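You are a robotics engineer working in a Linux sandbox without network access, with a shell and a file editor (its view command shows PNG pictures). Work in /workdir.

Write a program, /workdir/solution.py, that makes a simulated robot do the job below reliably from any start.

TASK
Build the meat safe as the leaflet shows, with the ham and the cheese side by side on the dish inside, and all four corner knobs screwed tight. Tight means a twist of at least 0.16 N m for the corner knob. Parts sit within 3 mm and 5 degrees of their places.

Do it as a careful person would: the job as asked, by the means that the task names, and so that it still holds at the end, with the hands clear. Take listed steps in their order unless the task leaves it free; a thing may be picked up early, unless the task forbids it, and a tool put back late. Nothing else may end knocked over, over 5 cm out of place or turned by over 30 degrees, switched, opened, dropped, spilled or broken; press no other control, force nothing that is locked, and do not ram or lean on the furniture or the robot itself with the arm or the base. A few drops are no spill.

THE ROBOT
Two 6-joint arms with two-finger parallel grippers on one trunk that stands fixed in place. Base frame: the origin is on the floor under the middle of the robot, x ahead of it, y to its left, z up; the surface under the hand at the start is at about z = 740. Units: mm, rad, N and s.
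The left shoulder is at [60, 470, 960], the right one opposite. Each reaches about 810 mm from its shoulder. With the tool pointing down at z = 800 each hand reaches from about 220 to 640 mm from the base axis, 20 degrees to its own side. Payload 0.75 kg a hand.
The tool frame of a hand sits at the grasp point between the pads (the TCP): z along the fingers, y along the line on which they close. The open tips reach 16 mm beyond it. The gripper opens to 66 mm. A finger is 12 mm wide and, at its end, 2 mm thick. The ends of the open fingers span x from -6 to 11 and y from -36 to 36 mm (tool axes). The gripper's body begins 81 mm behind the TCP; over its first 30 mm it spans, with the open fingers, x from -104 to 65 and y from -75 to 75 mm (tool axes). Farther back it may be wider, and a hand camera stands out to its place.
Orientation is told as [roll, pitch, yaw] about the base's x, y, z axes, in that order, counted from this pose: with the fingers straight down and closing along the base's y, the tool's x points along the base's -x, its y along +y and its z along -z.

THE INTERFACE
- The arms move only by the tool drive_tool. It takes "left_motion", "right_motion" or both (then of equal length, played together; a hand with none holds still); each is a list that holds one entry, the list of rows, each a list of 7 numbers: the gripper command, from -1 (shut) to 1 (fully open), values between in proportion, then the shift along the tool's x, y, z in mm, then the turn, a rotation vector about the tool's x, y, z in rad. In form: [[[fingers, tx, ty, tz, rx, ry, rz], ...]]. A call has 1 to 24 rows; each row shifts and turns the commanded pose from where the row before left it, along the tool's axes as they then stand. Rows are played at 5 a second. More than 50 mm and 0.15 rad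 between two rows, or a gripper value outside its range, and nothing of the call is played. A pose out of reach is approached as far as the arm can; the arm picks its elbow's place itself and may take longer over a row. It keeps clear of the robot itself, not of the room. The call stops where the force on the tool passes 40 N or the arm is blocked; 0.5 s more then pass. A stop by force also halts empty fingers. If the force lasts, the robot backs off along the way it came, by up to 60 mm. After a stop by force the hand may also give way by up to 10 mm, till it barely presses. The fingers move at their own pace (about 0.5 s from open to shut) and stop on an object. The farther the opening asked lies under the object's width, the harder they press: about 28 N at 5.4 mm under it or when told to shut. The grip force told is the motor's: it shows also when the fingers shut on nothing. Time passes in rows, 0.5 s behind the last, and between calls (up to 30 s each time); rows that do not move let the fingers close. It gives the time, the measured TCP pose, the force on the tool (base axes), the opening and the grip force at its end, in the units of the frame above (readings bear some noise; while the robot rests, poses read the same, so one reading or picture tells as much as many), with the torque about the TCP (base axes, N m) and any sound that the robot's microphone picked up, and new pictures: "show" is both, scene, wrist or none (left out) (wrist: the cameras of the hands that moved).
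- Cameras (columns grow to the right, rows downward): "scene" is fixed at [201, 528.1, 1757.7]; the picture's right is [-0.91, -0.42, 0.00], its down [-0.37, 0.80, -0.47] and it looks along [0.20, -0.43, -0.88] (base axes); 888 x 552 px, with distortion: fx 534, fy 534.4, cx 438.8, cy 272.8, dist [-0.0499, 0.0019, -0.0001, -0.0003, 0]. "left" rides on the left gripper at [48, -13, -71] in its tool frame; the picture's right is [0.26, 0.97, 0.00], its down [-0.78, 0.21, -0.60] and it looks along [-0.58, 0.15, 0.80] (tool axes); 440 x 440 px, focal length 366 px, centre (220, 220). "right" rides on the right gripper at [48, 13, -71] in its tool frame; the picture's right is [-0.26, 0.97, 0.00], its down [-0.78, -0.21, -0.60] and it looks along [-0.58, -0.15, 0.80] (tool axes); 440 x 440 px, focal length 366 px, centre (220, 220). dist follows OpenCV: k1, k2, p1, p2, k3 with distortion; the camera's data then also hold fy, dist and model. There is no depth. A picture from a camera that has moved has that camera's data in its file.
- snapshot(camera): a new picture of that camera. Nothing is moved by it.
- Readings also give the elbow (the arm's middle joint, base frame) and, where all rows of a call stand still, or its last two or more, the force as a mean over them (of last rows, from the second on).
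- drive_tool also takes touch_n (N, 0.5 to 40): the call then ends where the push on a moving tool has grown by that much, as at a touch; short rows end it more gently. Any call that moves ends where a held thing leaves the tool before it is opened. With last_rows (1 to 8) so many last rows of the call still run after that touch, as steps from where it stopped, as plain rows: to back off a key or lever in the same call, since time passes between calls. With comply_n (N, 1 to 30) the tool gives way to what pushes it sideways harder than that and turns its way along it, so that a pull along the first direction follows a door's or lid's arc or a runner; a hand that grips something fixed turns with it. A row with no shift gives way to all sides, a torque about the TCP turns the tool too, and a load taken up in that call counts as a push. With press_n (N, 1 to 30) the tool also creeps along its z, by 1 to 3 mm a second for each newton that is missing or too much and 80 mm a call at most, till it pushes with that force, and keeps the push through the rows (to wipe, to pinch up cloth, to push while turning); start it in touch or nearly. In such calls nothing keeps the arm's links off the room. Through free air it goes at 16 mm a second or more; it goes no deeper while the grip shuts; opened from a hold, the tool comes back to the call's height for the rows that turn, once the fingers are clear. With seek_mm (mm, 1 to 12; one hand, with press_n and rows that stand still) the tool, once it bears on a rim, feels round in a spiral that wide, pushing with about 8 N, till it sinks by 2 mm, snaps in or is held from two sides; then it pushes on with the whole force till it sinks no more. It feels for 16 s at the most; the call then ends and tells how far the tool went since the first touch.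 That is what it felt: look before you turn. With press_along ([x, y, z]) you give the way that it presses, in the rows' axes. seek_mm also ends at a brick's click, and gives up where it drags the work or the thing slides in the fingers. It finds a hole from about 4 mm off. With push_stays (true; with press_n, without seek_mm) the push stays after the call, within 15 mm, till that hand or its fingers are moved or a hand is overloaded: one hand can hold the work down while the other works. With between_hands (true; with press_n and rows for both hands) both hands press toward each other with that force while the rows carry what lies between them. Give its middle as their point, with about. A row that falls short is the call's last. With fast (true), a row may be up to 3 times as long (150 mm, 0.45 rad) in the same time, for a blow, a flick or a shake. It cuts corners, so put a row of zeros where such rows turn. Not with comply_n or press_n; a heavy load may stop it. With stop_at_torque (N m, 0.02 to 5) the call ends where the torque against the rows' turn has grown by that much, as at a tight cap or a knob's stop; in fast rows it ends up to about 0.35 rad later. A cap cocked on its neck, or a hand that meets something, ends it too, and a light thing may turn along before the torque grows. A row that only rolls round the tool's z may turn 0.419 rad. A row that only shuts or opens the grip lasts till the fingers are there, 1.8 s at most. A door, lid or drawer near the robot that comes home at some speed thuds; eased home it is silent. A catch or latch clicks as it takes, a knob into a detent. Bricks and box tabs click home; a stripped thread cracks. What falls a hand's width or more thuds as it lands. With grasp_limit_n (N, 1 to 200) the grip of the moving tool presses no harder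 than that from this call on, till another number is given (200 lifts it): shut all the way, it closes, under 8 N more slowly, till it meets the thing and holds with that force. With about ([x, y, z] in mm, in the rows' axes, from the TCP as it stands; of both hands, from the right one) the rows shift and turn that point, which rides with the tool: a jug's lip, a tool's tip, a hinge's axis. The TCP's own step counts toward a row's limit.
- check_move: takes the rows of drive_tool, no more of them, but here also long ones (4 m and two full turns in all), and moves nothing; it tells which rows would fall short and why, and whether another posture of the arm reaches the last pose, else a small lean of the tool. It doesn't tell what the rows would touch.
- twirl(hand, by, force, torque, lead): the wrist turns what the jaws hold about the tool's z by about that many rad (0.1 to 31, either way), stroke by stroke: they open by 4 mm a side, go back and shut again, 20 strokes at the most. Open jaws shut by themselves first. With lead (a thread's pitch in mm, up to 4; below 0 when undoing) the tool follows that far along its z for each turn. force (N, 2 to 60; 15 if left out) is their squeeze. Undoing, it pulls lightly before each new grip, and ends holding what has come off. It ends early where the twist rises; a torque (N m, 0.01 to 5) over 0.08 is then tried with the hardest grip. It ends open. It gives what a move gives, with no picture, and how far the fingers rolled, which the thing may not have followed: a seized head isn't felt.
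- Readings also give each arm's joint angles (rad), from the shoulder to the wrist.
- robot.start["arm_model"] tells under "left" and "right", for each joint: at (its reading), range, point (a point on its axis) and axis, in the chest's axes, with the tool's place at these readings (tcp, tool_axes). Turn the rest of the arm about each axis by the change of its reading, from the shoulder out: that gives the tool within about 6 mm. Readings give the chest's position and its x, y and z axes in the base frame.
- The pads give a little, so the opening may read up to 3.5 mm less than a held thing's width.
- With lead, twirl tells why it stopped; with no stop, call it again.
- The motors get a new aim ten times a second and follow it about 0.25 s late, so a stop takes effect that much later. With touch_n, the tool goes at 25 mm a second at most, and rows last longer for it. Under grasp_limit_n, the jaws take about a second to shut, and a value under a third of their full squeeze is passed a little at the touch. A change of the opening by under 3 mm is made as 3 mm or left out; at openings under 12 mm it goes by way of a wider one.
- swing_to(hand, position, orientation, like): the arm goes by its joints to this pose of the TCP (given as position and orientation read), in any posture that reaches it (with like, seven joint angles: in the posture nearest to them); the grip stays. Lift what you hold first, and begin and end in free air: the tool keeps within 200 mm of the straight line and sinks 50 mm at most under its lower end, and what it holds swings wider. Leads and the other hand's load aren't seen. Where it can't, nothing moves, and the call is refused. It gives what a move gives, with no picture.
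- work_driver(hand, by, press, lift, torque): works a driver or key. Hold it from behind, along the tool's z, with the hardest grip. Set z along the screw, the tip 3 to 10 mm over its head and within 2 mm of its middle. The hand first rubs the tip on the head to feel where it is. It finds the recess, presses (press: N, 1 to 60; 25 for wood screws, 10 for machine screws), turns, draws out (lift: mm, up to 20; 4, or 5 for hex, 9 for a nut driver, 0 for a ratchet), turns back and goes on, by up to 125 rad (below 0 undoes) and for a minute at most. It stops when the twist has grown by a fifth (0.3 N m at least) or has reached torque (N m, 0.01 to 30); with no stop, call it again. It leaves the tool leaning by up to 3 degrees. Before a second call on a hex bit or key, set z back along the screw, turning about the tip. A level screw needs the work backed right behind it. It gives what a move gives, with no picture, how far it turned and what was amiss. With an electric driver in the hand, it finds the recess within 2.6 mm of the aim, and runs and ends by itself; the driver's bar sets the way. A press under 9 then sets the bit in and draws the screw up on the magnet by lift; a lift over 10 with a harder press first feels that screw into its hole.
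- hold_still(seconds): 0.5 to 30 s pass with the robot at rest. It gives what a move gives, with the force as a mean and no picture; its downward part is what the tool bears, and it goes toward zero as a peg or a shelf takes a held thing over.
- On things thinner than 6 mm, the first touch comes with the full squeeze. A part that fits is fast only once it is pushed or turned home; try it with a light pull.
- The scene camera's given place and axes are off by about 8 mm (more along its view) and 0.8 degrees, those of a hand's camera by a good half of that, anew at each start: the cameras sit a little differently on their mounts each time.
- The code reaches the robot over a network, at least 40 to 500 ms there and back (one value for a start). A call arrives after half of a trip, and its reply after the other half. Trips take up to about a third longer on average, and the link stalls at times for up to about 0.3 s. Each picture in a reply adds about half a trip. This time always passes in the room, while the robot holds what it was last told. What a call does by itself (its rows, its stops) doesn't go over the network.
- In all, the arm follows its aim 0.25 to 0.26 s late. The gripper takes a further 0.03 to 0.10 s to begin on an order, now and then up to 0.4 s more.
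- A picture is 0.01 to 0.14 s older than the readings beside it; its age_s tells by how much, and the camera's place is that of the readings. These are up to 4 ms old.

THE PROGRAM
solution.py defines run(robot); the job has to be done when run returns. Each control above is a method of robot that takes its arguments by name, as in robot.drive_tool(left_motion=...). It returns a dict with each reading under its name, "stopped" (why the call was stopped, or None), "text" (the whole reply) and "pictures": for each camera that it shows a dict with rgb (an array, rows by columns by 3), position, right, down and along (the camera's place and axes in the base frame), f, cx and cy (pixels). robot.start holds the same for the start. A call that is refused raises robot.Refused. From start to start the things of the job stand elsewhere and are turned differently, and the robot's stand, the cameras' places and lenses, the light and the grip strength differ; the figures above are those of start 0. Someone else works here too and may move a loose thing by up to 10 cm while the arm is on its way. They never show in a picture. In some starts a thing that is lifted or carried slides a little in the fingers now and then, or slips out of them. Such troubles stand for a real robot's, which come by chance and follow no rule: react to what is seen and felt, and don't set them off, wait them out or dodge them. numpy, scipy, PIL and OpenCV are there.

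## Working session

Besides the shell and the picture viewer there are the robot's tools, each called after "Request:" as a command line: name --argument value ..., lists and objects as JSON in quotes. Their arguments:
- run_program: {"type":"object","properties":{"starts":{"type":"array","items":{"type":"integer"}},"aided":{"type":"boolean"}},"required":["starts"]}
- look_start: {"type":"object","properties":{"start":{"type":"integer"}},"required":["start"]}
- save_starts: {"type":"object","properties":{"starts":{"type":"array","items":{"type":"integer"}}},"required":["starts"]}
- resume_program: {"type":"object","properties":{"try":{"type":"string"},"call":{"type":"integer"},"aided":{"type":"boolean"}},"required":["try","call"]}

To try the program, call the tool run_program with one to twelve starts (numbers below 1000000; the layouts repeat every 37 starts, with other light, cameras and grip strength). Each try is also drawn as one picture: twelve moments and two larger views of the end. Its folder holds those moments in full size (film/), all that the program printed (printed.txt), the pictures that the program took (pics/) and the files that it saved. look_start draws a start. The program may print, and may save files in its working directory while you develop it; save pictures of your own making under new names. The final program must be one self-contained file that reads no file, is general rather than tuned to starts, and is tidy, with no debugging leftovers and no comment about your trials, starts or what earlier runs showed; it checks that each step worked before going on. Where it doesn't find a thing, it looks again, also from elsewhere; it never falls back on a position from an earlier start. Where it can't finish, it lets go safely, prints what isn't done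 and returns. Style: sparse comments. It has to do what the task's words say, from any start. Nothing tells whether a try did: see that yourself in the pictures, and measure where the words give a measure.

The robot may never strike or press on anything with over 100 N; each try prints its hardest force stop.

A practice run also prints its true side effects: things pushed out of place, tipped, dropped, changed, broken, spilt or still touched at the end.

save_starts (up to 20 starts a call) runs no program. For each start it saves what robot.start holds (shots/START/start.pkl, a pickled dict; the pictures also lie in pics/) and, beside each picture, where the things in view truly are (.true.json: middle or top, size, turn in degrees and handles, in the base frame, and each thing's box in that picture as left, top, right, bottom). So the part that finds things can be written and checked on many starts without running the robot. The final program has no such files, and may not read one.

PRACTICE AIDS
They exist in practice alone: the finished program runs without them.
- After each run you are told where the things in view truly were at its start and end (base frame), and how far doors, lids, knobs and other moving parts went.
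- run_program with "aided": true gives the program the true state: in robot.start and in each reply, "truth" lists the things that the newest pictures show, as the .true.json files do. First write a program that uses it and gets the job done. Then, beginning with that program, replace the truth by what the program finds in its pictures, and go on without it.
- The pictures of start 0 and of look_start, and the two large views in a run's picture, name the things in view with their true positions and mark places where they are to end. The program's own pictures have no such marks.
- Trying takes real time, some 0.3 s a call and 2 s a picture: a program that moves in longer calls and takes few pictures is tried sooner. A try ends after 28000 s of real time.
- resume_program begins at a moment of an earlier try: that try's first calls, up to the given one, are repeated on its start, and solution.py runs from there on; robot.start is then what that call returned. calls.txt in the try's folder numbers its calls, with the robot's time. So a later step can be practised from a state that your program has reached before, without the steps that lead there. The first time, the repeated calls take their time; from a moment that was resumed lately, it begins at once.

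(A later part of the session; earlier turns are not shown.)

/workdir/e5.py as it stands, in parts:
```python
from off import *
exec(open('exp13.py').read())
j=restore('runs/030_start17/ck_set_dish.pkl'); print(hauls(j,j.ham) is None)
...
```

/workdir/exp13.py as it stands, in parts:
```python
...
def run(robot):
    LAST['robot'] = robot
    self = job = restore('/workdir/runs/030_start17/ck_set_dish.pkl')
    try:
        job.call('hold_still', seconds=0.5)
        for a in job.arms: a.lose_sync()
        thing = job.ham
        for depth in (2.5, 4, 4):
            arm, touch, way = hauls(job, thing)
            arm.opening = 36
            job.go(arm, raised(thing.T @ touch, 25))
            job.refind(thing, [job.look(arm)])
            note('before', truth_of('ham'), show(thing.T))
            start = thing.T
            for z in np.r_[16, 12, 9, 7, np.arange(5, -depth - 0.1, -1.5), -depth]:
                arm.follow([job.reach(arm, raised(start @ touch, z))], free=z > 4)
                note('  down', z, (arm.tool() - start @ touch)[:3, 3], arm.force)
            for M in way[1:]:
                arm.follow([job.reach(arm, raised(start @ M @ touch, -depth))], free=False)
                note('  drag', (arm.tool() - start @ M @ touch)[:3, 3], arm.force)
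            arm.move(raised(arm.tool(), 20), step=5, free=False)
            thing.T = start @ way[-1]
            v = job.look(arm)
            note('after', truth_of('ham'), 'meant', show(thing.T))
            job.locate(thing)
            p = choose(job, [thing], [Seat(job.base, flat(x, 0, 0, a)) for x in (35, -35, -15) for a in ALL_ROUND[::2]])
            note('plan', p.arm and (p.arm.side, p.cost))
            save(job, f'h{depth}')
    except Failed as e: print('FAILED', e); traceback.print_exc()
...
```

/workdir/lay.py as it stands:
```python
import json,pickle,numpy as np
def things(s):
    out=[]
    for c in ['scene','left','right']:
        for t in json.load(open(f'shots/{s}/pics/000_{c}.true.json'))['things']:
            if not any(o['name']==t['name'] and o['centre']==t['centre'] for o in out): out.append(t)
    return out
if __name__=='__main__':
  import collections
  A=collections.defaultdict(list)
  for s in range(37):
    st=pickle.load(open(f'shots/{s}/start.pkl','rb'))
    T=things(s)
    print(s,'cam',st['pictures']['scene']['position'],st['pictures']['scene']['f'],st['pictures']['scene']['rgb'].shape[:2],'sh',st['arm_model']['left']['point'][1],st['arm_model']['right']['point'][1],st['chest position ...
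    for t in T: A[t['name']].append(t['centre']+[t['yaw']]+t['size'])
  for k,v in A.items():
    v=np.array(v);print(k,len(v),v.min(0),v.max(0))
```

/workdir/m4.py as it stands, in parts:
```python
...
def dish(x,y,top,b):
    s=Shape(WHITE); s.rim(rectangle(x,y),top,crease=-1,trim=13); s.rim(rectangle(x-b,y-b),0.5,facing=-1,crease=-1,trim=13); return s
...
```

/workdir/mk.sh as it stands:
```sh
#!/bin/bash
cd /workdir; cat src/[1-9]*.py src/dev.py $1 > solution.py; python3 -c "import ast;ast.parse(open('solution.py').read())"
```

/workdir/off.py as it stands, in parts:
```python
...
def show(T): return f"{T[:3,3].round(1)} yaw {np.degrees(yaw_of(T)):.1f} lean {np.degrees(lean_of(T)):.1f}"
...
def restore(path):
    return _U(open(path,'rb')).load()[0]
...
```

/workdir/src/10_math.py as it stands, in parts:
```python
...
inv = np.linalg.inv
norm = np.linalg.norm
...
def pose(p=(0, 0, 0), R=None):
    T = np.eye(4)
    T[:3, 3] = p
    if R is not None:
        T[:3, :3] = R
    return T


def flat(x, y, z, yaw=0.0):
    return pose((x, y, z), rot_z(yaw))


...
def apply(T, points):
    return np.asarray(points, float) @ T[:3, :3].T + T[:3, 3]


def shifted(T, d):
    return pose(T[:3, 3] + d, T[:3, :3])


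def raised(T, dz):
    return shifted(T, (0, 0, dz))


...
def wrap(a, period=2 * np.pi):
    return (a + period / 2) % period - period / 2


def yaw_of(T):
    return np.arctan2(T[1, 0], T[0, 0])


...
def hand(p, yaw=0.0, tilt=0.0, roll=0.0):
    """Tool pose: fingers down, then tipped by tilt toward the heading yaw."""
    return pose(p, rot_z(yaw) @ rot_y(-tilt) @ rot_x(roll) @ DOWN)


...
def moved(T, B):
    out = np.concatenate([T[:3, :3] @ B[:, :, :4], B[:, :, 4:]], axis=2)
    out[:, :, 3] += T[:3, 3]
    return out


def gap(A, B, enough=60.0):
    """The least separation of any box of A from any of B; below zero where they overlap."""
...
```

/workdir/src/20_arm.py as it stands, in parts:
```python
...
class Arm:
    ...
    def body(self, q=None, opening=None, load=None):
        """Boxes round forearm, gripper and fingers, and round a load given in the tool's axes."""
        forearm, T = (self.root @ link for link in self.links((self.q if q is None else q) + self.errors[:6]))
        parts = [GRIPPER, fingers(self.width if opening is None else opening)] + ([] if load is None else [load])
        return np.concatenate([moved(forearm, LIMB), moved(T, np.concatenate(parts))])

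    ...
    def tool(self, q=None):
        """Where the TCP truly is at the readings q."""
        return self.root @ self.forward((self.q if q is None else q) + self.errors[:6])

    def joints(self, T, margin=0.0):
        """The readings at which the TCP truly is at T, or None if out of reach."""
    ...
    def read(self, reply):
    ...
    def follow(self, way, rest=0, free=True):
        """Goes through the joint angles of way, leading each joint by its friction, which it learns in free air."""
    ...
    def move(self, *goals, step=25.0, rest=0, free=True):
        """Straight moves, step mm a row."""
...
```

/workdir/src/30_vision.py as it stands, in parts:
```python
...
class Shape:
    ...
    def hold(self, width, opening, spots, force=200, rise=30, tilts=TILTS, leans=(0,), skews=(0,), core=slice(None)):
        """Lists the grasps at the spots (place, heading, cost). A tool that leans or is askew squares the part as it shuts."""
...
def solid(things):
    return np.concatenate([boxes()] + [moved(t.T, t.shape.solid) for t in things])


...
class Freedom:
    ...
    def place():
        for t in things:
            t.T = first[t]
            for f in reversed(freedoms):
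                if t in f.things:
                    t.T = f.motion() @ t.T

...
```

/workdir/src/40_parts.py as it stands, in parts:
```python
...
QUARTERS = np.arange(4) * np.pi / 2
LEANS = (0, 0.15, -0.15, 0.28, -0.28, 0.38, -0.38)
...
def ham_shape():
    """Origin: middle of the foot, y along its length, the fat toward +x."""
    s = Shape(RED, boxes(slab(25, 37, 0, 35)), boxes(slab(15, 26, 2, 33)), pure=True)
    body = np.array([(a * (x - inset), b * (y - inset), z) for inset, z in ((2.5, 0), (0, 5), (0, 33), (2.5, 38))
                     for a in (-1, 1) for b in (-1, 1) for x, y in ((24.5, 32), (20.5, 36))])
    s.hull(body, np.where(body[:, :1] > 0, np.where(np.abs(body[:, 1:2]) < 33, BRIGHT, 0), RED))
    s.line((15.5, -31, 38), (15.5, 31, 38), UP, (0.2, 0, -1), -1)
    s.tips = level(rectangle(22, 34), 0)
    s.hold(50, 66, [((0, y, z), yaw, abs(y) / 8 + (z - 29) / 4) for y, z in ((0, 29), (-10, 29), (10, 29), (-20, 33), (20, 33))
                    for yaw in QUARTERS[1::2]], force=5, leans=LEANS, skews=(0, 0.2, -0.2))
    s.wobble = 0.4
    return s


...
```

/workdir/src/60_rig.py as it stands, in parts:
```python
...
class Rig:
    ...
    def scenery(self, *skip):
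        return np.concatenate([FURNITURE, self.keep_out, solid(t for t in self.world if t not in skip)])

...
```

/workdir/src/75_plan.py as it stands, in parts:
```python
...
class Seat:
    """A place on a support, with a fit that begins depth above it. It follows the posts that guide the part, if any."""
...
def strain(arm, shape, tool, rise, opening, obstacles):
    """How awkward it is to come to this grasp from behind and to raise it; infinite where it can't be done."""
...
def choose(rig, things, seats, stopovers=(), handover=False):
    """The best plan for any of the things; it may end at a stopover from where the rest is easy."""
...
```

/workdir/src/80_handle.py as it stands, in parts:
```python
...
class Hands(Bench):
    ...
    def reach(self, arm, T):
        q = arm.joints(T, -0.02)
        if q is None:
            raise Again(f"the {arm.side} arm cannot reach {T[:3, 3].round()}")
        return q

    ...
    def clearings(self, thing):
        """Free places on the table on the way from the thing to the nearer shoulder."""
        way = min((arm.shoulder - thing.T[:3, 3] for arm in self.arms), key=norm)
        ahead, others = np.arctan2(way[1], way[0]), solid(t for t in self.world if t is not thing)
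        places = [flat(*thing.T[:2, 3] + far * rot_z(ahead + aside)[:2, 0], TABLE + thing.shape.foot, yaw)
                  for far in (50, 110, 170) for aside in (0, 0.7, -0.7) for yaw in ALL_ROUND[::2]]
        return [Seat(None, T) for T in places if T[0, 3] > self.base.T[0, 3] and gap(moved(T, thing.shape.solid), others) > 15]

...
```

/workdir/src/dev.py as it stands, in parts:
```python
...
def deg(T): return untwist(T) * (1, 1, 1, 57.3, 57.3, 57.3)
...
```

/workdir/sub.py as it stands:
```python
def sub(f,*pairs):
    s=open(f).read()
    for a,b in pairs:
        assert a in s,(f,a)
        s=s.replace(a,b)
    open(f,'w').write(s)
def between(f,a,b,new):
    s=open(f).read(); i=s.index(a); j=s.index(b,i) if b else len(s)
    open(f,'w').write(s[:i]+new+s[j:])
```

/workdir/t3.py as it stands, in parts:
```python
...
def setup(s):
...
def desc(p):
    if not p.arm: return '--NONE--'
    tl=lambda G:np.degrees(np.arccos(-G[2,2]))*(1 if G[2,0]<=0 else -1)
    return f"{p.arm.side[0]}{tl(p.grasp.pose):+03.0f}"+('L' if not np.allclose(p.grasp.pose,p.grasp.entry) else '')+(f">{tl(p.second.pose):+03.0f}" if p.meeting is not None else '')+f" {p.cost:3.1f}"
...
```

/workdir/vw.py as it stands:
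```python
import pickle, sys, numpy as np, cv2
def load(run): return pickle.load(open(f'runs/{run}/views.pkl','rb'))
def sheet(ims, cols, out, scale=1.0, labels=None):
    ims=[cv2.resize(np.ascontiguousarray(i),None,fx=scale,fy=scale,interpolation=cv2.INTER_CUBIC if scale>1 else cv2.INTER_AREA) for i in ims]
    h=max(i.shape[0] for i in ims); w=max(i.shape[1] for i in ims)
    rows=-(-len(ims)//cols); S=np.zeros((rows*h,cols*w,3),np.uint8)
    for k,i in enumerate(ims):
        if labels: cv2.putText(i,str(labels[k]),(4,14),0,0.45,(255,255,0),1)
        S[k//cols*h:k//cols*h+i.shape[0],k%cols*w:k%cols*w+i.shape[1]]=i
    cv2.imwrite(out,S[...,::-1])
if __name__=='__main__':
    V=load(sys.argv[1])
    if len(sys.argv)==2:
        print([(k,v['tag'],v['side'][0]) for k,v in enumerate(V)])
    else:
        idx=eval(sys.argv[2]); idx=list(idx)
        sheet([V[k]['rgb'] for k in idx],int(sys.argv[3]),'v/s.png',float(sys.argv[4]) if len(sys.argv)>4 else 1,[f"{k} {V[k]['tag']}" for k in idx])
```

```bash
cd /workdir; cut -c1-150 runs/033_start17/log.txt
```

```text
haul 30 0.8000000000000002 -0.5
   refind ham [0] share 0.59 of 44 moved [-0.77 -0.85  1.03 -0.   -0.    1.21]
before ([662.0, -39.0, 759.0], 16.0, 0) [667.7 -37.  741. ] yaw 17.4 lean 0.0
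  down 16.0 [-0.68  1.2  15.26] [-6.4 -4.2  1.9]
  down 12.0 [-0.64  0.77 10.85] [-0.3  1.3  0.5]
  down 9.0 [-0.39  0.16  8.09] [-6.1 -4.   1.1]
  down 7.0 [0.14 0.33 6.71] [-3.5 -1.9  1.7]
  down 5.0 [0.2  0.33 4.03] [-2.8 -1.8  1.8]
  down 3.5 [-0.19 -0.14  2.49] [-1.8 -0.4  0.9]
  down 2.0 [ 0.63 -1.05  1.94] [-1.4 -0.2  0.5]
  down 0.5 [ 1.89 -0.62  1.92] [-4.5 -2.7  4. ]
  down -1.0 [1.42 0.59 1.92] [-2.6 -2.4  2.9]
  down -2.5 [1.43 0.68 1.54] [-4.4 -3.4  5.5]
  down -2.5 [0.98 1.14 1.68] [0.2 0.9 3.2]
  drag [0.7  0.67 1.15] [5.5 3.4 1.4]
  drag [0.58 1.59 1.36] [6.  3.1 0.6]
  drag [2.04 0.12 1.56] [6.1 3.8 0.2]
  drag [0.72 1.95 1.52] [6.1 3.5 0.2]
  drag [2.01 1.12 1.62] [4.9 3.4 1.5]
  drag [2.2  0.99 1.1 ] [5.5 3.6 1.1]
  drag [ 1.49  0.88 -0.68] [5.1 3.8 1.3]
  drag [ 0.1   0.7  -4.58] [ 4.9  4.6 -1.6]
  drag [ -1.75  -0.68 -10.01] [ 5.9  4.4 -2.6]
  drag [-1.86 -0.47 -9.91] [ 5.1  3.8 -2.5]
  drag [-0.98  0.02 -9.38] [ 5.   3.9 -3. ]
after ([662.0, -39.0, 759.0], 16.0, 0) meant [643.6 -54.9 741. ] yaw -11.3 lean 0.0
   find ham 0 0 [643.6 -54.9 741. ] yaw -11.3 lean 0.0
   find ham 1 0 [643.6 -54.9 741. ] yaw -11.3 lean 0.0
   find ham 2 0.85 [667.7 -35.8 741. ] yaw 15.1 lean 0.0
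   located ham [667.7 -35.8 741. ] yaw 15.1 lean 0.0
plan None
CHECKPOINT h2.5 call 259 cpu 12
haul 30 0.8000000000000002 -0.5
   refind ham [4] share 0.64 of 44 moved [-0.52 -1.31  0.02 -0.   -0.    2.1 ]
before ([662.0, -39.0, 759.0], 16.0, 0) [667.6 -37.2 741. ] yaw 17.2 lean 0.0
  down 16.0 [ 0.49 -1.57 11.05] [-5.8 -3.1  2.2]
  down 12.0 [-0.46 -1.75  7.41] [ 8.1  4.7 -2.6]
  down 9.0 [-0.   -1.83  6.8 ] [-2.7 -1.  -0.5]
  down 7.0 [ 1.74  0.16 10.45] [-6.3 -5.1  1.8]
  down 5.0 [1.89 1.18 8.81] [ 0.3 -0.7  1.3]
  down 3.5 [0.41 1.11 4.02] [3.  1.6 0.5]
  down 2.0 [1.69 0.62 5.48] [-6.7 -5.1  1.7]
  down 0.5 [0.95 1.14 2.82] [ 1.5  0.7 -0.6]
  down -1.0 [1.34 0.43 1.99] [-5.2 -2.8  3.6]
  down -2.5 [1.23 0.69 2.02] [-3.7 -2.2  4. ]
  down -4.0 [1.66 1.32 1.75] [-6.2 -3.6  4.1]
  down -4.0 [1.65 1.37 1.76] [-3.5 -0.1  3.2]
  drag [2.98 1.62 1.64] [ 6.8  3.9 -0.1]
  drag [2.26 3.02 1.69] [6.5 3.4 0.1]
  drag [2.15 3.24 1.35] [6.8 4.5 0.3]
  drag [2.82 3.35 1.74] [6.1 4.1 0. ]
  drag [1.81 3.51 1.64] [5.2 3.9 0.1]
  drag [3.21 3.13 1.74] [5.2 3.2 0.1]
  drag [3.3  1.13 1.01] [6.  4.7 0.9]
  drag [ 2.52  1.49 -1.05] [ 5.  4. -1.]
  drag [ 0.33  1.61 -5.62] [ 5.1  4.8 -2.6]
  drag [ 0.07  1.42 -7.76] [ 5.   4.5 -2.9]
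  drag [-0.56  0.45 -8.3 ] [ 4.7  4.9 -3.3]
after ([661.0, -39.0, 759.0], 16.0, 0) meant [643.8 -55.5 741. ] yaw -11.4 lean 0.0
   find ham 0 0 [643.8 -55.5 741. ] yaw -11.4 lean 0.0
   find ham 1 0 [643.8 -55.5 741. ] yaw -11.4 lean 0.0
   find ham 2 0.83 [667.1 -36.4 740.9] yaw 15.0 lean 0.0
   located ham [667.1 -36.4 740.9] yaw 15.0 lean 0.0
plan None
CHECKPOINT h4 call 292 cpu 14
haul 30 0.8000000000000002 -0.5
   refind ham [8] share 0.57 of 44 moved [-0.59 -1.67  0.39 -0.   -0.    2.63]
before ([661.0, -39.0, 759.0], 16.0, 0) [667.  -38.2 741.3] yaw 17.6 lean 0.0
  down 16.0 [ 2.46  1.01 19.91] [-5.7 -4.3  1.2]
  down 12.0 [ 3.17  0.43 17.33] [ 3.   2.3 -0.6]
  down 9.0 [ 1.19 -0.44 11.14] [2.2 1.3 0. ]
  down 7.0 [ 1.66  1.16 11.86] [-6.4 -4.   1.5]
  down 5.0 [-0.2   0.16  5.78] [2.1 1.5 1.1]
  down 3.5 [0.24 0.87 5.9 ] [-6.4 -4.2  2.2]
  down 2.0 [0.19 0.49 2.73] [-2.  -1.8  1.5]
  down 0.5 [0.34 0.39 1.9 ] [-5.3 -3.1  4.2]
  down -1.0 [ 1.9  -0.1   1.83] [-6.1 -4.1  3.3]
  down -2.5 [1.55 0.61 1.6 ] [-3.3 -0.7  1.6]
  down -4.0 [2.39 1.34 1.53] [-3.3 -1.5  2.6]
  down -4.0 [2.64 1.13 1.27] [3.8 1.8 2. ]
  drag [2.42 0.98 1.15] [6.5 3.7 0.1]
  drag [1.26 1.84 1.45] [6.1 3.5 0.6]
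  drag [2.68 2.36 1.33] [ 6.   3.1 -0.5]
  drag [2.91 3.29 1.28] [ 5.8  3.5 -0.2]
  drag [2.63 3.11 1.29] [4.6 4.5 0.2]
  drag [1.91 2.73 1.15] [ 5.5  3.6 -0.4]
  drag [2.67 1.18 0.3 ] [5.1 3.1 0.3]
  drag [ 1.23  1.27 -2.62] [ 4.5  3.9 -1. ]
  drag [ 0.75  1.21 -5.62] [ 3.6  3.  -2. ]
  drag [-0.4   1.96 -8.06] [ 5.7  4.1 -3.5]
  drag [-0.11 -0.15 -8.7 ] [ 5.1  4.1 -2.7]
after ([661.0, -39.0, 759.0], 16.0, 0) meant [643.4 -56.7 741.3] yaw -11.1 lean 0.0
   find ham 0 0 [643.4 -56.7 741.3] yaw -11.1 lean 0.0
   find ham 1 0 [643.4 -56.7 741.3] yaw -11.1 lean 0.0
   find ham 2 0.83 [666.6 -36.9 741.3] yaw 15.1 lean 0.0
   located ham [666.6 -36.9 741.3] yaw 15.1 lean 0.0
plan None
CHECKPOINT h4 call 325 cpu 15
```

```bash
cd /workdir; python3 - <<'E'
from sub import *
sub('exp13.py',('for depth in (2.5, 4, 4):','for depth in (9, 14):'),("np.r_[16, 12, 9, 7, np.arange(5, -depth - 0.1, -1.5), -depth]","np.r_[16, 12, 8, 4, 0, -depth / 3, -depth / 1.5, -depth]"),
("arm.move(raised(arm.tool(), 20), step=5, free=False)","arm.move(raised(arm.tool(), 25), step=5, free=False)"),
("arm.follow([job.reach(arm, raised(start @ touch, z))], free=z > 4)","arm.follow([arm.joints(raised(start @ touch, z), -0.2)], free=z > 4)"),
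("arm.follow([job.reach(arm, raised(start @ M @ touch, -depth))], free=False)","arm.follow([arm.joints(raised(start @ M @ touch, -depth), -0.2)], free=False)"))
E
./mk.sh exp13.py; python3 -c "
import pickle; print(pickle.load(open('shots/17/start.pkl','rb'))['arm_model']['right']['range'])"
```

```text
[[-3.05433, 3.05433], [-1.81514, 1.22173], [0.0, 0.0], [0.03491, 3.10669], [-3.05433, 3.05433], [-1.8326, 2.19911], [-3.05433, 3.05433]]
```

Request:
resume_program --try "030_start17" --call 222 --aided true

```text
start 17: the program ran to its end; ended at 518 s after 62 calls; force stops 0; side effects: none; picture: runs/034_start17/film.png
truly, at the start (base frame, mm): safe base middle [431.0, 105.0, 754.0], turned -83.0 degrees; larder dish middle [629.0, 106.0, 749.0], turned -87.0 degrees; piece of ham middle [662.0, -39.0, 759.0], turned 16.0 degrees; small cheese middle [571.0, -80.0, 758.0], turned -86.0 degrees; corner post middle [455.0, 300.0, 829.0], turned -87.0 degrees; corner post middle [515.0, 303.0, 829.0], turned -177.0 degrees; corner post middle [575.0, 306.0, 829.0], turned -87.0 degrees; corner post middle [635.0, 309.0, 829.0], turned 3.0 degrees; long mesh panel middle [491.0, 538.0, 810.0], turned -4.0 degrees; short mesh panel middle [488.0, 490.0, 810.0], turned -4.0 degrees; long mesh panel middle [484.0, 442.0, 810.0], turned -4.0 degrees; short mesh panel middle [480.0, 394.0, 810.0], turned -4.0 degrees; top frame middle [422.0, -167.0, 746.0], turned -96.0 degrees; mesh lid middle [708.0, -283.0, 759.0], turned -110.0 degrees; corner knob middle [440.0, -382.0, 750.0], turned 160.0 degrees; corner knob middle [411.0, -457.0, 750.0], turned -32.0 degrees
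truly, at the end (base frame, mm): safe base middle [431.0, 105.0, 754.0], turned -84.0 degrees; larder dish middle [430.0, 105.0, 774.0], turned 96.0 degrees; piece of ham middle [658.0, -39.0, 759.0], turned 16.0 degrees; small cheese middle [571.0, -80.0, 758.0], turned -86.0 degrees; corner post middle [455.0, 300.0, 829.0], turned -87.0 degrees; corner post middle [515.0, 303.0, 829.0], turned -177.0 degrees; corner post middle [575.0, 306.0, 829.0], turned -87.0 degrees; corner post middle [635.0, 309.0, 829.0], turned 3.0 degrees; long mesh panel middle [491.0, 538.0, 810.0], turned -4.0 degrees; short mesh panel middle [488.0, 490.0, 810.0], turned -4.0 degrees; long mesh panel middle [484.0, 442.0, 810.0], turned -4.0 degrees; short mesh panel middle [480.0, 394.0, 810.0], turned -4.0 degrees; top frame middle [422.0, -167.0, 746.0], turned -96.0 degrees; mesh lid middle [708.0, -283.0, 759.0], turned -110.0 degrees; corner knob middle [440.0, -382.0, 750.0], turned 160.0 degrees; corner knob middle [411.0, -457.0, 750.0], turned -32.0 degrees
```

```bash
cd /workdir; cut -c1-150 runs/034_start17/log.txt | grep -v "find ham"
```

```text
haul 30 0.8000000000000002 -0.5
before ([662.0, -39.0, 759.0], 16.0, 0) [669.6 -36.3 740.3] yaw 17.1 lean 0.0
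  down 16.0 [-1.22  0.87 14.67] [-7.  -3.8  1.6]
  down 12.0 [-0.43  0.52 11.23] [-7.2 -3.5  2.5]
  down 8.0 [ 0.29 -0.77  7.38] [-5.8 -4.8  1.3]
  down 4.0 [ 2.25 -2.1   3.51] [ 0.1 -0.2  1.6]
  down 0.0 [2.2  1.25 2.81] [-4.  -2.8  3.3]
  down -3.0 [2.54 1.65 2.67] [2.9 1.  3.1]
  down -6.0 [3.1  2.56 2.05] [1.3 1.7 5. ]
  down -9.0 [4.01 2.26 1.78] [-2.7 -1.9  8.4]
  drag [3.6  2.07 1.86] [5.9 4.  3.2]
  drag [3.73 2.37 1.68] [5.7 2.7 2.8]
  drag [3.78 3.2  1.8 ] [5.6 3.8 2.7]
  drag [3.35 2.3  1.74] [5.1 2.8 3.4]
  drag [3.52 2.39 1.81] [6.  3.9 2.6]
  drag [4.27 2.07 1.76] [3.7 3.2 3.8]
  drag [3.44 1.39 1.26] [5.5 3.4 4.1]
  drag [4.79 2.18 0.86] [1.5 1.1 6.1]
  drag [5.19 2.93 0.  ] [3.3 1.8 7.5]
  drag [ 2.84  3.05 -1.08] [3.1 1.9 4.7]
  drag [ 1.96  2.24 -3.87] [ 1.1 -0.6  1.5]
after ([658.0, -39.0, 759.0], 16.0, 0) meant [645.4 -54.1 740.3] yaw -11.6 lean 0.0
   located ham [664.4 -36.4 740.2] yaw 15.5 lean 0.0
plan None
CHECKPOINT h9 call 256 cpu 8
haul 18 0.8000000000000002 -0.5
before ([658.0, -39.0, 759.0], 16.0, 0) [665.6 -37.1 740.2] yaw 17.1 lean 0.0
  down 16.0 [ 0.1   0.61 18.08] [-5.3 -3.5  1.5]
  down 12.0 [ 2.12 -0.16 16.85] [-0.3  0.5  1.1]
  down 8.0 [ 0.17 -0.17  6.94] [-6.6 -4.9  1.4]
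  down 4.0 [ 0.97 -0.97  3.11] [0.6 0.5 1.3]
  down 0.0 [ 1.93 -1.32  2.29] [2.8 2.2 4.2]
  down -4.666666666666667 [ 2.25 -0.38  2.28] [-3.2 -1.8  2.9]
  down -9.333333333333334 [3.95 1.88 1.88] [-4.9 -2.4  6.5]
  down -14.0 [4.78 3.11 1.85] [-4.8 -3.   8.4]
  drag [4.92 2.63 1.54] [5.9 2.3 5.2]
  drag [5.48 3.35 1.56] [4.4 1.6 6.5]
  drag [5.74 2.92 1.29] [4.8 2.4 7. ]
  drag [5.86 3.72 1.35] [4.3 2.8 7.6]
  drag [6.77 4.32 1.02] [ 4.7  1.9 10.1]
  drag [6.04 4.06 1.35] [5.3 2.5 7. ]
  drag [4.29 4.46 1.15] [4.  2.9 8.9]
  drag [4.94 4.82 1.16] [3.  2.6 9.8]
  drag [4.77 4.59 1.  ] [3.3 2.7 9.4]
  drag [4.16 5.01 1.04] [-1.1 -2.  10.4]
  drag [4.52 2.88 0.87] [-0.9 -2.4  9.4]
after ([658.0, -39.0, 759.0], 16.0, 0) meant [651.3 -48.  740.2] yaw -11.5 lean 0.0
   located ham [664.5 -36.1 740.2] yaw 15.9 lean 0.0
plan None
CHECKPOINT h14 call 284 cpu 10
```

```bash
cd /workdir; cat > e6.py <<'E'
from off import *
from t3 import setup, desc
import time
def swivel(self, thing):
    arm = min(self.arms, key=lambda a: norm(a.shoulder - thing.T[:3, 3]))
    ahead = np.arctan2(*(thing.T[:3, 3] - arm.shoulder)[1::-1])
    askew = wrap(yaw_of(thing.T) + np.pi / 2 - ahead, np.pi)
    side = np.sign(askew)
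    lengthwise = flat(*thing.T[:3, 3], ahead + askew)
    turned = lambda a: lengthwise @ flat(9, -16 * side, 0, -a * side) @ flat(-9, 16 * side, 0)
    angles = np.arange(-0.25, min(abs(askew), 0.95), 0.06)
    obstacles = self.scenery(thing)
    for tilt in np.arange(0, 0.95, 0.1):
        way = [hand(apply(turned(a), (-41, 12 * side, 22)), ahead, tilt) @ pose((0, 0, -16)) for a in angles]
        P = [arm.joints(T, 0.05) for T in way]
        if all(q is not None and gap(arm.body(q, 0), obstacles) > 4 for q in P):
            print('swivel', arm.side, round(tilt,1), round(askew*57), 'start gap', gap(arm.body(P[0],0), solid([thing])))
            return turned(angles[-1]) @ inv(lengthwise) @ thing.T
    print('no swivel', round(askew*57))
for name in ('ck', 17, 31):
  for cheese_first in (0, 1):
    j = restore('runs/030_start17/ck_set_dish.pkl') if name == 'ck' else setup(name)
    j.ham.shape = ham_shape()
    j.dish.T = j.base.T @ flat(0, 0, -3); j.dish.on = j.base
    if cheese_first: j.cheese.T = j.base.T @ flat(-35.5, 0, 0); j.cheese.on = j.base
    T = swivel(j, j.ham)
    if T is None: continue
    j.ham.T = T
    spots = lambda x, *turns: [Seat(j.base, flat(x, 0, 0, a + turn)) for a in QUARTERS[::2] for turn in turns]
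    stops = spots(31, 0.3, -0.3) if cheese_first else spots(-35, 0) + spots(-15, 0, 0.5, -0.5, 1, -1, np.pi / 2)
    t0 = time.time(); p = choose(j, [j.ham], spots(35, 0), stops)
    print(name, cheese_first, show(T), round(min(norm((T[:3,3]-a.shoulder)[:2]) for a in j.arms)), desc(p), p.arm and (p.grasp.pose[:3,3], p.seat.place[:2,3], round(yaw_of(p.seat.place),2)), round(time.time()-t0))
    if not p.arm:
        p = choose(j, [j.ham], j.clearings(j.ham)); print('   to clearing', desc(p), p.arm and (p.grasp.pose[:3,3], show(p.seat.place)))
E
python3 e6.py
```

```text
no swivel 70
no swivel 70
no swivel 70
no swivel 70
swivel right 0.6 66 start gap -0.7661422441437651
31 0 [684.3 -92.4 740. ] yaw -45.0 lean 0.0 730 r+40L 10.1 (array([  0., -10.,  29.]), array([-15.,   0.]), np.float64(-1.57)) 3
swivel right 0.6 66 start gap -0.7661422441437651
31 1 [684.3 -92.4 740. ] yaw -45.0 lean 0.0 730 --NONE-- None 1
   to clearing r+46 3.6 (array([  0., -10.,  29.]), '[ 668.2 -139.8  740. ] yaw -90.0 lean 0.0')
```

```bash
cd /workdir; python3 - <<'E'
s=open('e6.py').read()
s=s.replace("        if all(q is not None","        if tilt>0.55: print(round(tilt,1),[None if q is None else round(gap(arm.body(q,0),obstacles)) for q in P[::3]], [round(norm((T[:3,3]-arm.shoulder)[:2])) for T in way[::3]])\n        if all(q is not None").replace("for name in ('ck', 17, 31)","for name in ('ck',17)")
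open('e7.py','w').write(s)
E
python3 e7.py
```

```text
0.6 [None, None, None, 7, 4, 1, -4] [725, 717, 710, 705, 701, 699, 699]
0.7 [None, 8, 6, 3, 1, -1, -6] [724, 716, 709, 703, 700, 698, 698]
0.8 [4, 4, 1, None, None, None, None] [723, 715, 708, 702, 698, 697, 697]
0.9 [None, None, None, None, None, None, None] [722, 713, 706, 701, 697, 696, 696]
no swivel 70
0.6 [None, None, None, 17, 17, 17, 17] [725, 717, 710, 705, 701, 699, 699]
0.7 [None, 17, 17, 17, 17, 17, 17] [724, 716, 709, 703, 700, 698, 698]
0.8 [16, 16, 16, None, None, None, None] [723, 715, 708, 702, 698, 697, 697]
0.9 [None, None, None, None, None, None, None] [722, 713, 706, 701, 697, 696, 696]
no swivel 70
0.6 [None, None, 13, 7, 4, 2, -2] [718, 710, 703, 698, 694, 692, 693]
0.7 [None, 8, 5, 3, 1, 0, -5] [717, 709, 702, 696, 693, 691, 691]
0.8 [5, 4, 1, None, None, None, None] [716, 708, 701, 695, 692, 690, 690]
0.9 [None, None, None, None, None, None, None] [715, 707, 700, 694, 690, 689, 689]
no swivel 70
0.6 [None, None, 17, 17, 17, 17, 17] [718, 710, 703, 698, 694, 692, 693]
0.7 [None, 17, 17, 17, 17, 17, 17] [717, 709, 702, 696, 693, 691, 691]
0.8 [16, 16, 16, None, None, None, None] [716, 708, 701, 695, 692, 690, 690]
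0.9 [None, None, None, None, None, None, None] [715, 707, 700, 694, 690, 689, 689]
no swivel 70
```

```bash
cd /workdir; python3 - <<'E'
s=open('e6.py').read()
a=s.index("    for tilt in np.arange(0, 0.95"); b=s.index("    print('no swivel'")
s=s[:a]+'''    P = []
    for a in angles:
        tips = (hand(apply(turned(a), (-41, 12 * side, 22)), ahead, tilt) @ pose((0, 0, -16)) for tilt in np.arange(0, 1, 0.02))
        P.append(next((q for q in (arm.joints(T, 0.1) for T in tips) if q is not None), None))
    print([None if q is None else round(gap(arm.body(q,0),obstacles)) for q in P], P[0], P[-1])
    if all(q is not None and gap(arm.body(q, 0), obstacles) > 4 for q in P):
        print('swivel', arm.side, round(askew*57), 'start gap', gap(arm.body(P[0],0), solid([thing])))
        return turned(angles[-1]) @ inv(lengthwise) @ thing.T
'''+s[b:]
open('e6.py','w').write(s)
E
python3 e6.py
```

```text
[7, 8, 8, 9, 9, 10, 11, 11, 9, 7, 5, 5, 6, 6, 4, 2, 0, -1, -3, -4] [ 0.58  1.19  0.71 -0.02  0.49 -0.09] [ 0.68  1.18  0.65 -0.14  0.74  0.08]
no swivel 70
[16, 16, 17, 17, 17, 17, 17, 17, 17, 17, 17, 17, 17, 17, 17, 17, 17, 17, 17, 17] [ 0.58  1.19  0.71 -0.02  0.49 -0.09] [ 0.68  1.18  0.65 -0.14  0.74  0.08]
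swivel right 70 start gap -0.1575487290521096
ck 1 [662.8 -21.1 740. ] yaw -34.8 lean 0.0 752 --NONE-- None 1
   to clearing --NONE-- None
[8, 9, 9, 10, 10, 11, 13, 12, 10, 8, 6, 6, 7, 7, 6, 4, 2, 1, -1, -2] [ 0.55  1.18  0.7   0.1   0.54 -0.14] [ 0.64  1.18  0.63 -0.02  0.79  0.03]
no swivel 70
[16, 17, 17, 17, 17, 17, 17, 17, 17, 17, 17, 17, 18, 18, 18, 18, 18, 18, 18, 18] [ 0.55  1.18  0.7   0.1   0.54 -0.14] [ 0.64  1.18  0.63 -0.02  0.79  0.03]
swivel right 70 start gap -0.20528587840306045
17 1 [656.6 -24.1 740. ] yaw -35.0 lean 0.0 745 --NONE-- None 1
   to clearing r+46L 7.4 (array([  0., -20.,  33.]), '[568.5 -90.  740. ] yaw 0.0 lean 0.0')
[5, 6, 5, 6, 7, 8, 8, 9, 9, 9, 10, 12, 14, 17, 18, 18, 18, 18, 18, 18] [ 0.45  1.18  0.66  0.06  0.73 -0.11] [ 0.55  1.16  0.64 -0.02  0.88  0.03]
swivel right 66 start gap -0.8609787856893689
31 0 [684.3 -92.4 740. ] yaw -45.0 lean 0.0 730 r+40L 10.1 (array([  0., -10.,  29.]), array([-15.,   0.]), np.float64(-1.57)) 2
[17, 17, 18, 18, 18, 18, 18, 18, 18, 18, 18, 18, 18, 18, 18, 18, 18, 18, 18, 18] [ 0.45  1.18  0.66  0.06  0.73 -0.11] [ 0.55  1.16  0.64 -0.02  0.88  0.03]
swivel right 66 start gap -0.8609787856893689
31 1 [684.3 -92.4 740. ] yaw -45.0 lean 0.0 730 --NONE-- None 1
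   to clearing r+46 3.6 (array([  0., -10.,  29.]), '[ 668.2 -139.8  740. ] yaw -90.0 lean 0.0')
```

```bash
cd /workdir; python3 - <<'E'
from sub import *
sub('src/40_parts.py',
('''    s.hold(50, 66, [((0, y, z), yaw, abs(y) / 8''','''    s.hold(50, 66, [((0, y, 33), yaw, abs(y) / 2) for y in (-34, -28, 28, 34) for yaw in QUARTERS[1::2] if y * np.sin(yaw) < 0],
           tilts=np.arange(0.5, 0.96, 0.05), leans=LEANS[:3], skews=(0, 0.15, -0.15, 0.3, -0.3))
    s.pinches = s.grasps
    s.hold(50, 66, [((0, y, z), yaw, abs(y) / 8'''))
s=open('e6.py').read()
s=s.replace("    print([None if q is None","    #print([None if q is None")
s=s.replace("    spots = lambda","""    obstacles = j.scenery(j.ham); shape = j.ham.shape
    cost, arm, grasp = min(((g.cost + strain(arm, shape, j.ham.T @ g.entry, 0, shape.opening, obstacles), arm, g) for g in shape.pinches for arm in j.arms), key=lambda o: o[0])
    back = arm.shoulder - j.ham.T[:3, 3]; back[2] = 0; back /= norm(back)
    fars = list(itertools.takewhile(lambda far: (q := arm.joints(shifted(j.ham.T @ grasp.pose, far * back))) is not None and min(gap(arm.body(q), obstacles), gap(moved(shifted(j.ham.T, far * back), shape.solid), solid(t for t in j.world if t is not j.ham)) - 10) > 2, range(10, 80, 10)))
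    print('  tow', round(cost, 1), grasp.pose[:3, 3], round(np.arccos(-grasp.pose[2, 2]), 2), deg(inv(grasp.pose) @ grasp.entry), fars)
    if cost < np.inf and fars: T = j.ham.T = shifted(j.ham.T, fars[-1] * back)
    spots = lambda""")
open('e6.py','w').write(s)
E
python3 e6.py
```

```text
no swivel 70
swivel right 70 start gap -0.1575487290521096
  tow 16.8 [  0. -28.  33.] 0.8 [-0.04  0.86  0.05  6.17  0.    5.99] [10, 20, 30, 40, 50, 60, 70]
ck 1 [606.6 -62.9 740. ] yaw -34.8 lean 0.0 682 --NONE-- None 3
   to clearing r+34 1.0 (array([ 0.,  0., 29.]), '[ 595.2 -111.6  740. ] yaw -90.0 lean 0.0')
no swivel 70
swivel right 70 start gap -0.20528587840306045
  tow 16.3 [  0. -28.  33.] 0.85 [0. 0. 0. 0. 0. 0.] [10, 20, 30, 40, 50, 60, 70]
17 1 [600.6 -66.  740. ] yaw -35.0 lean 0.0 675 --NONE-- None 3
   to clearing r+34 0.9 (array([ 0.,  0., 29.]), '[ 589.2 -114.7  740. ] yaw -90.0 lean 0.0')
swivel right 66 start gap -0.8609787856893689
  tow 16.6 [  0. -28.  33.] 0.65 [0. 0. 0. 0. 0. 0.] [10, 20]
31 0 [ 667.2 -102.8  740. ] yaw -45.0 lean 0.0 710 r-40 6.8 (array([ 0.,  0., 29.]), array([-15.,   0.]), np.float64(-2.64)) 2
swivel right 66 start gap -0.8609787856893689
  tow 15.4 [  0. -28.  33.] 0.65 [0. 0. 0. 0. 0. 0.] [10, 20, 30, 40, 50, 60, 70]
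31 1 [ 624.4 -128.7  740. ] yaw -45.0 lean 0.0 660 --NONE-- None 3
   to clearing r+29 0.6 (array([ 0.,  0., 29.]), '[ 608.3 -176.   740. ] yaw -90.0 lean 0.0')
```

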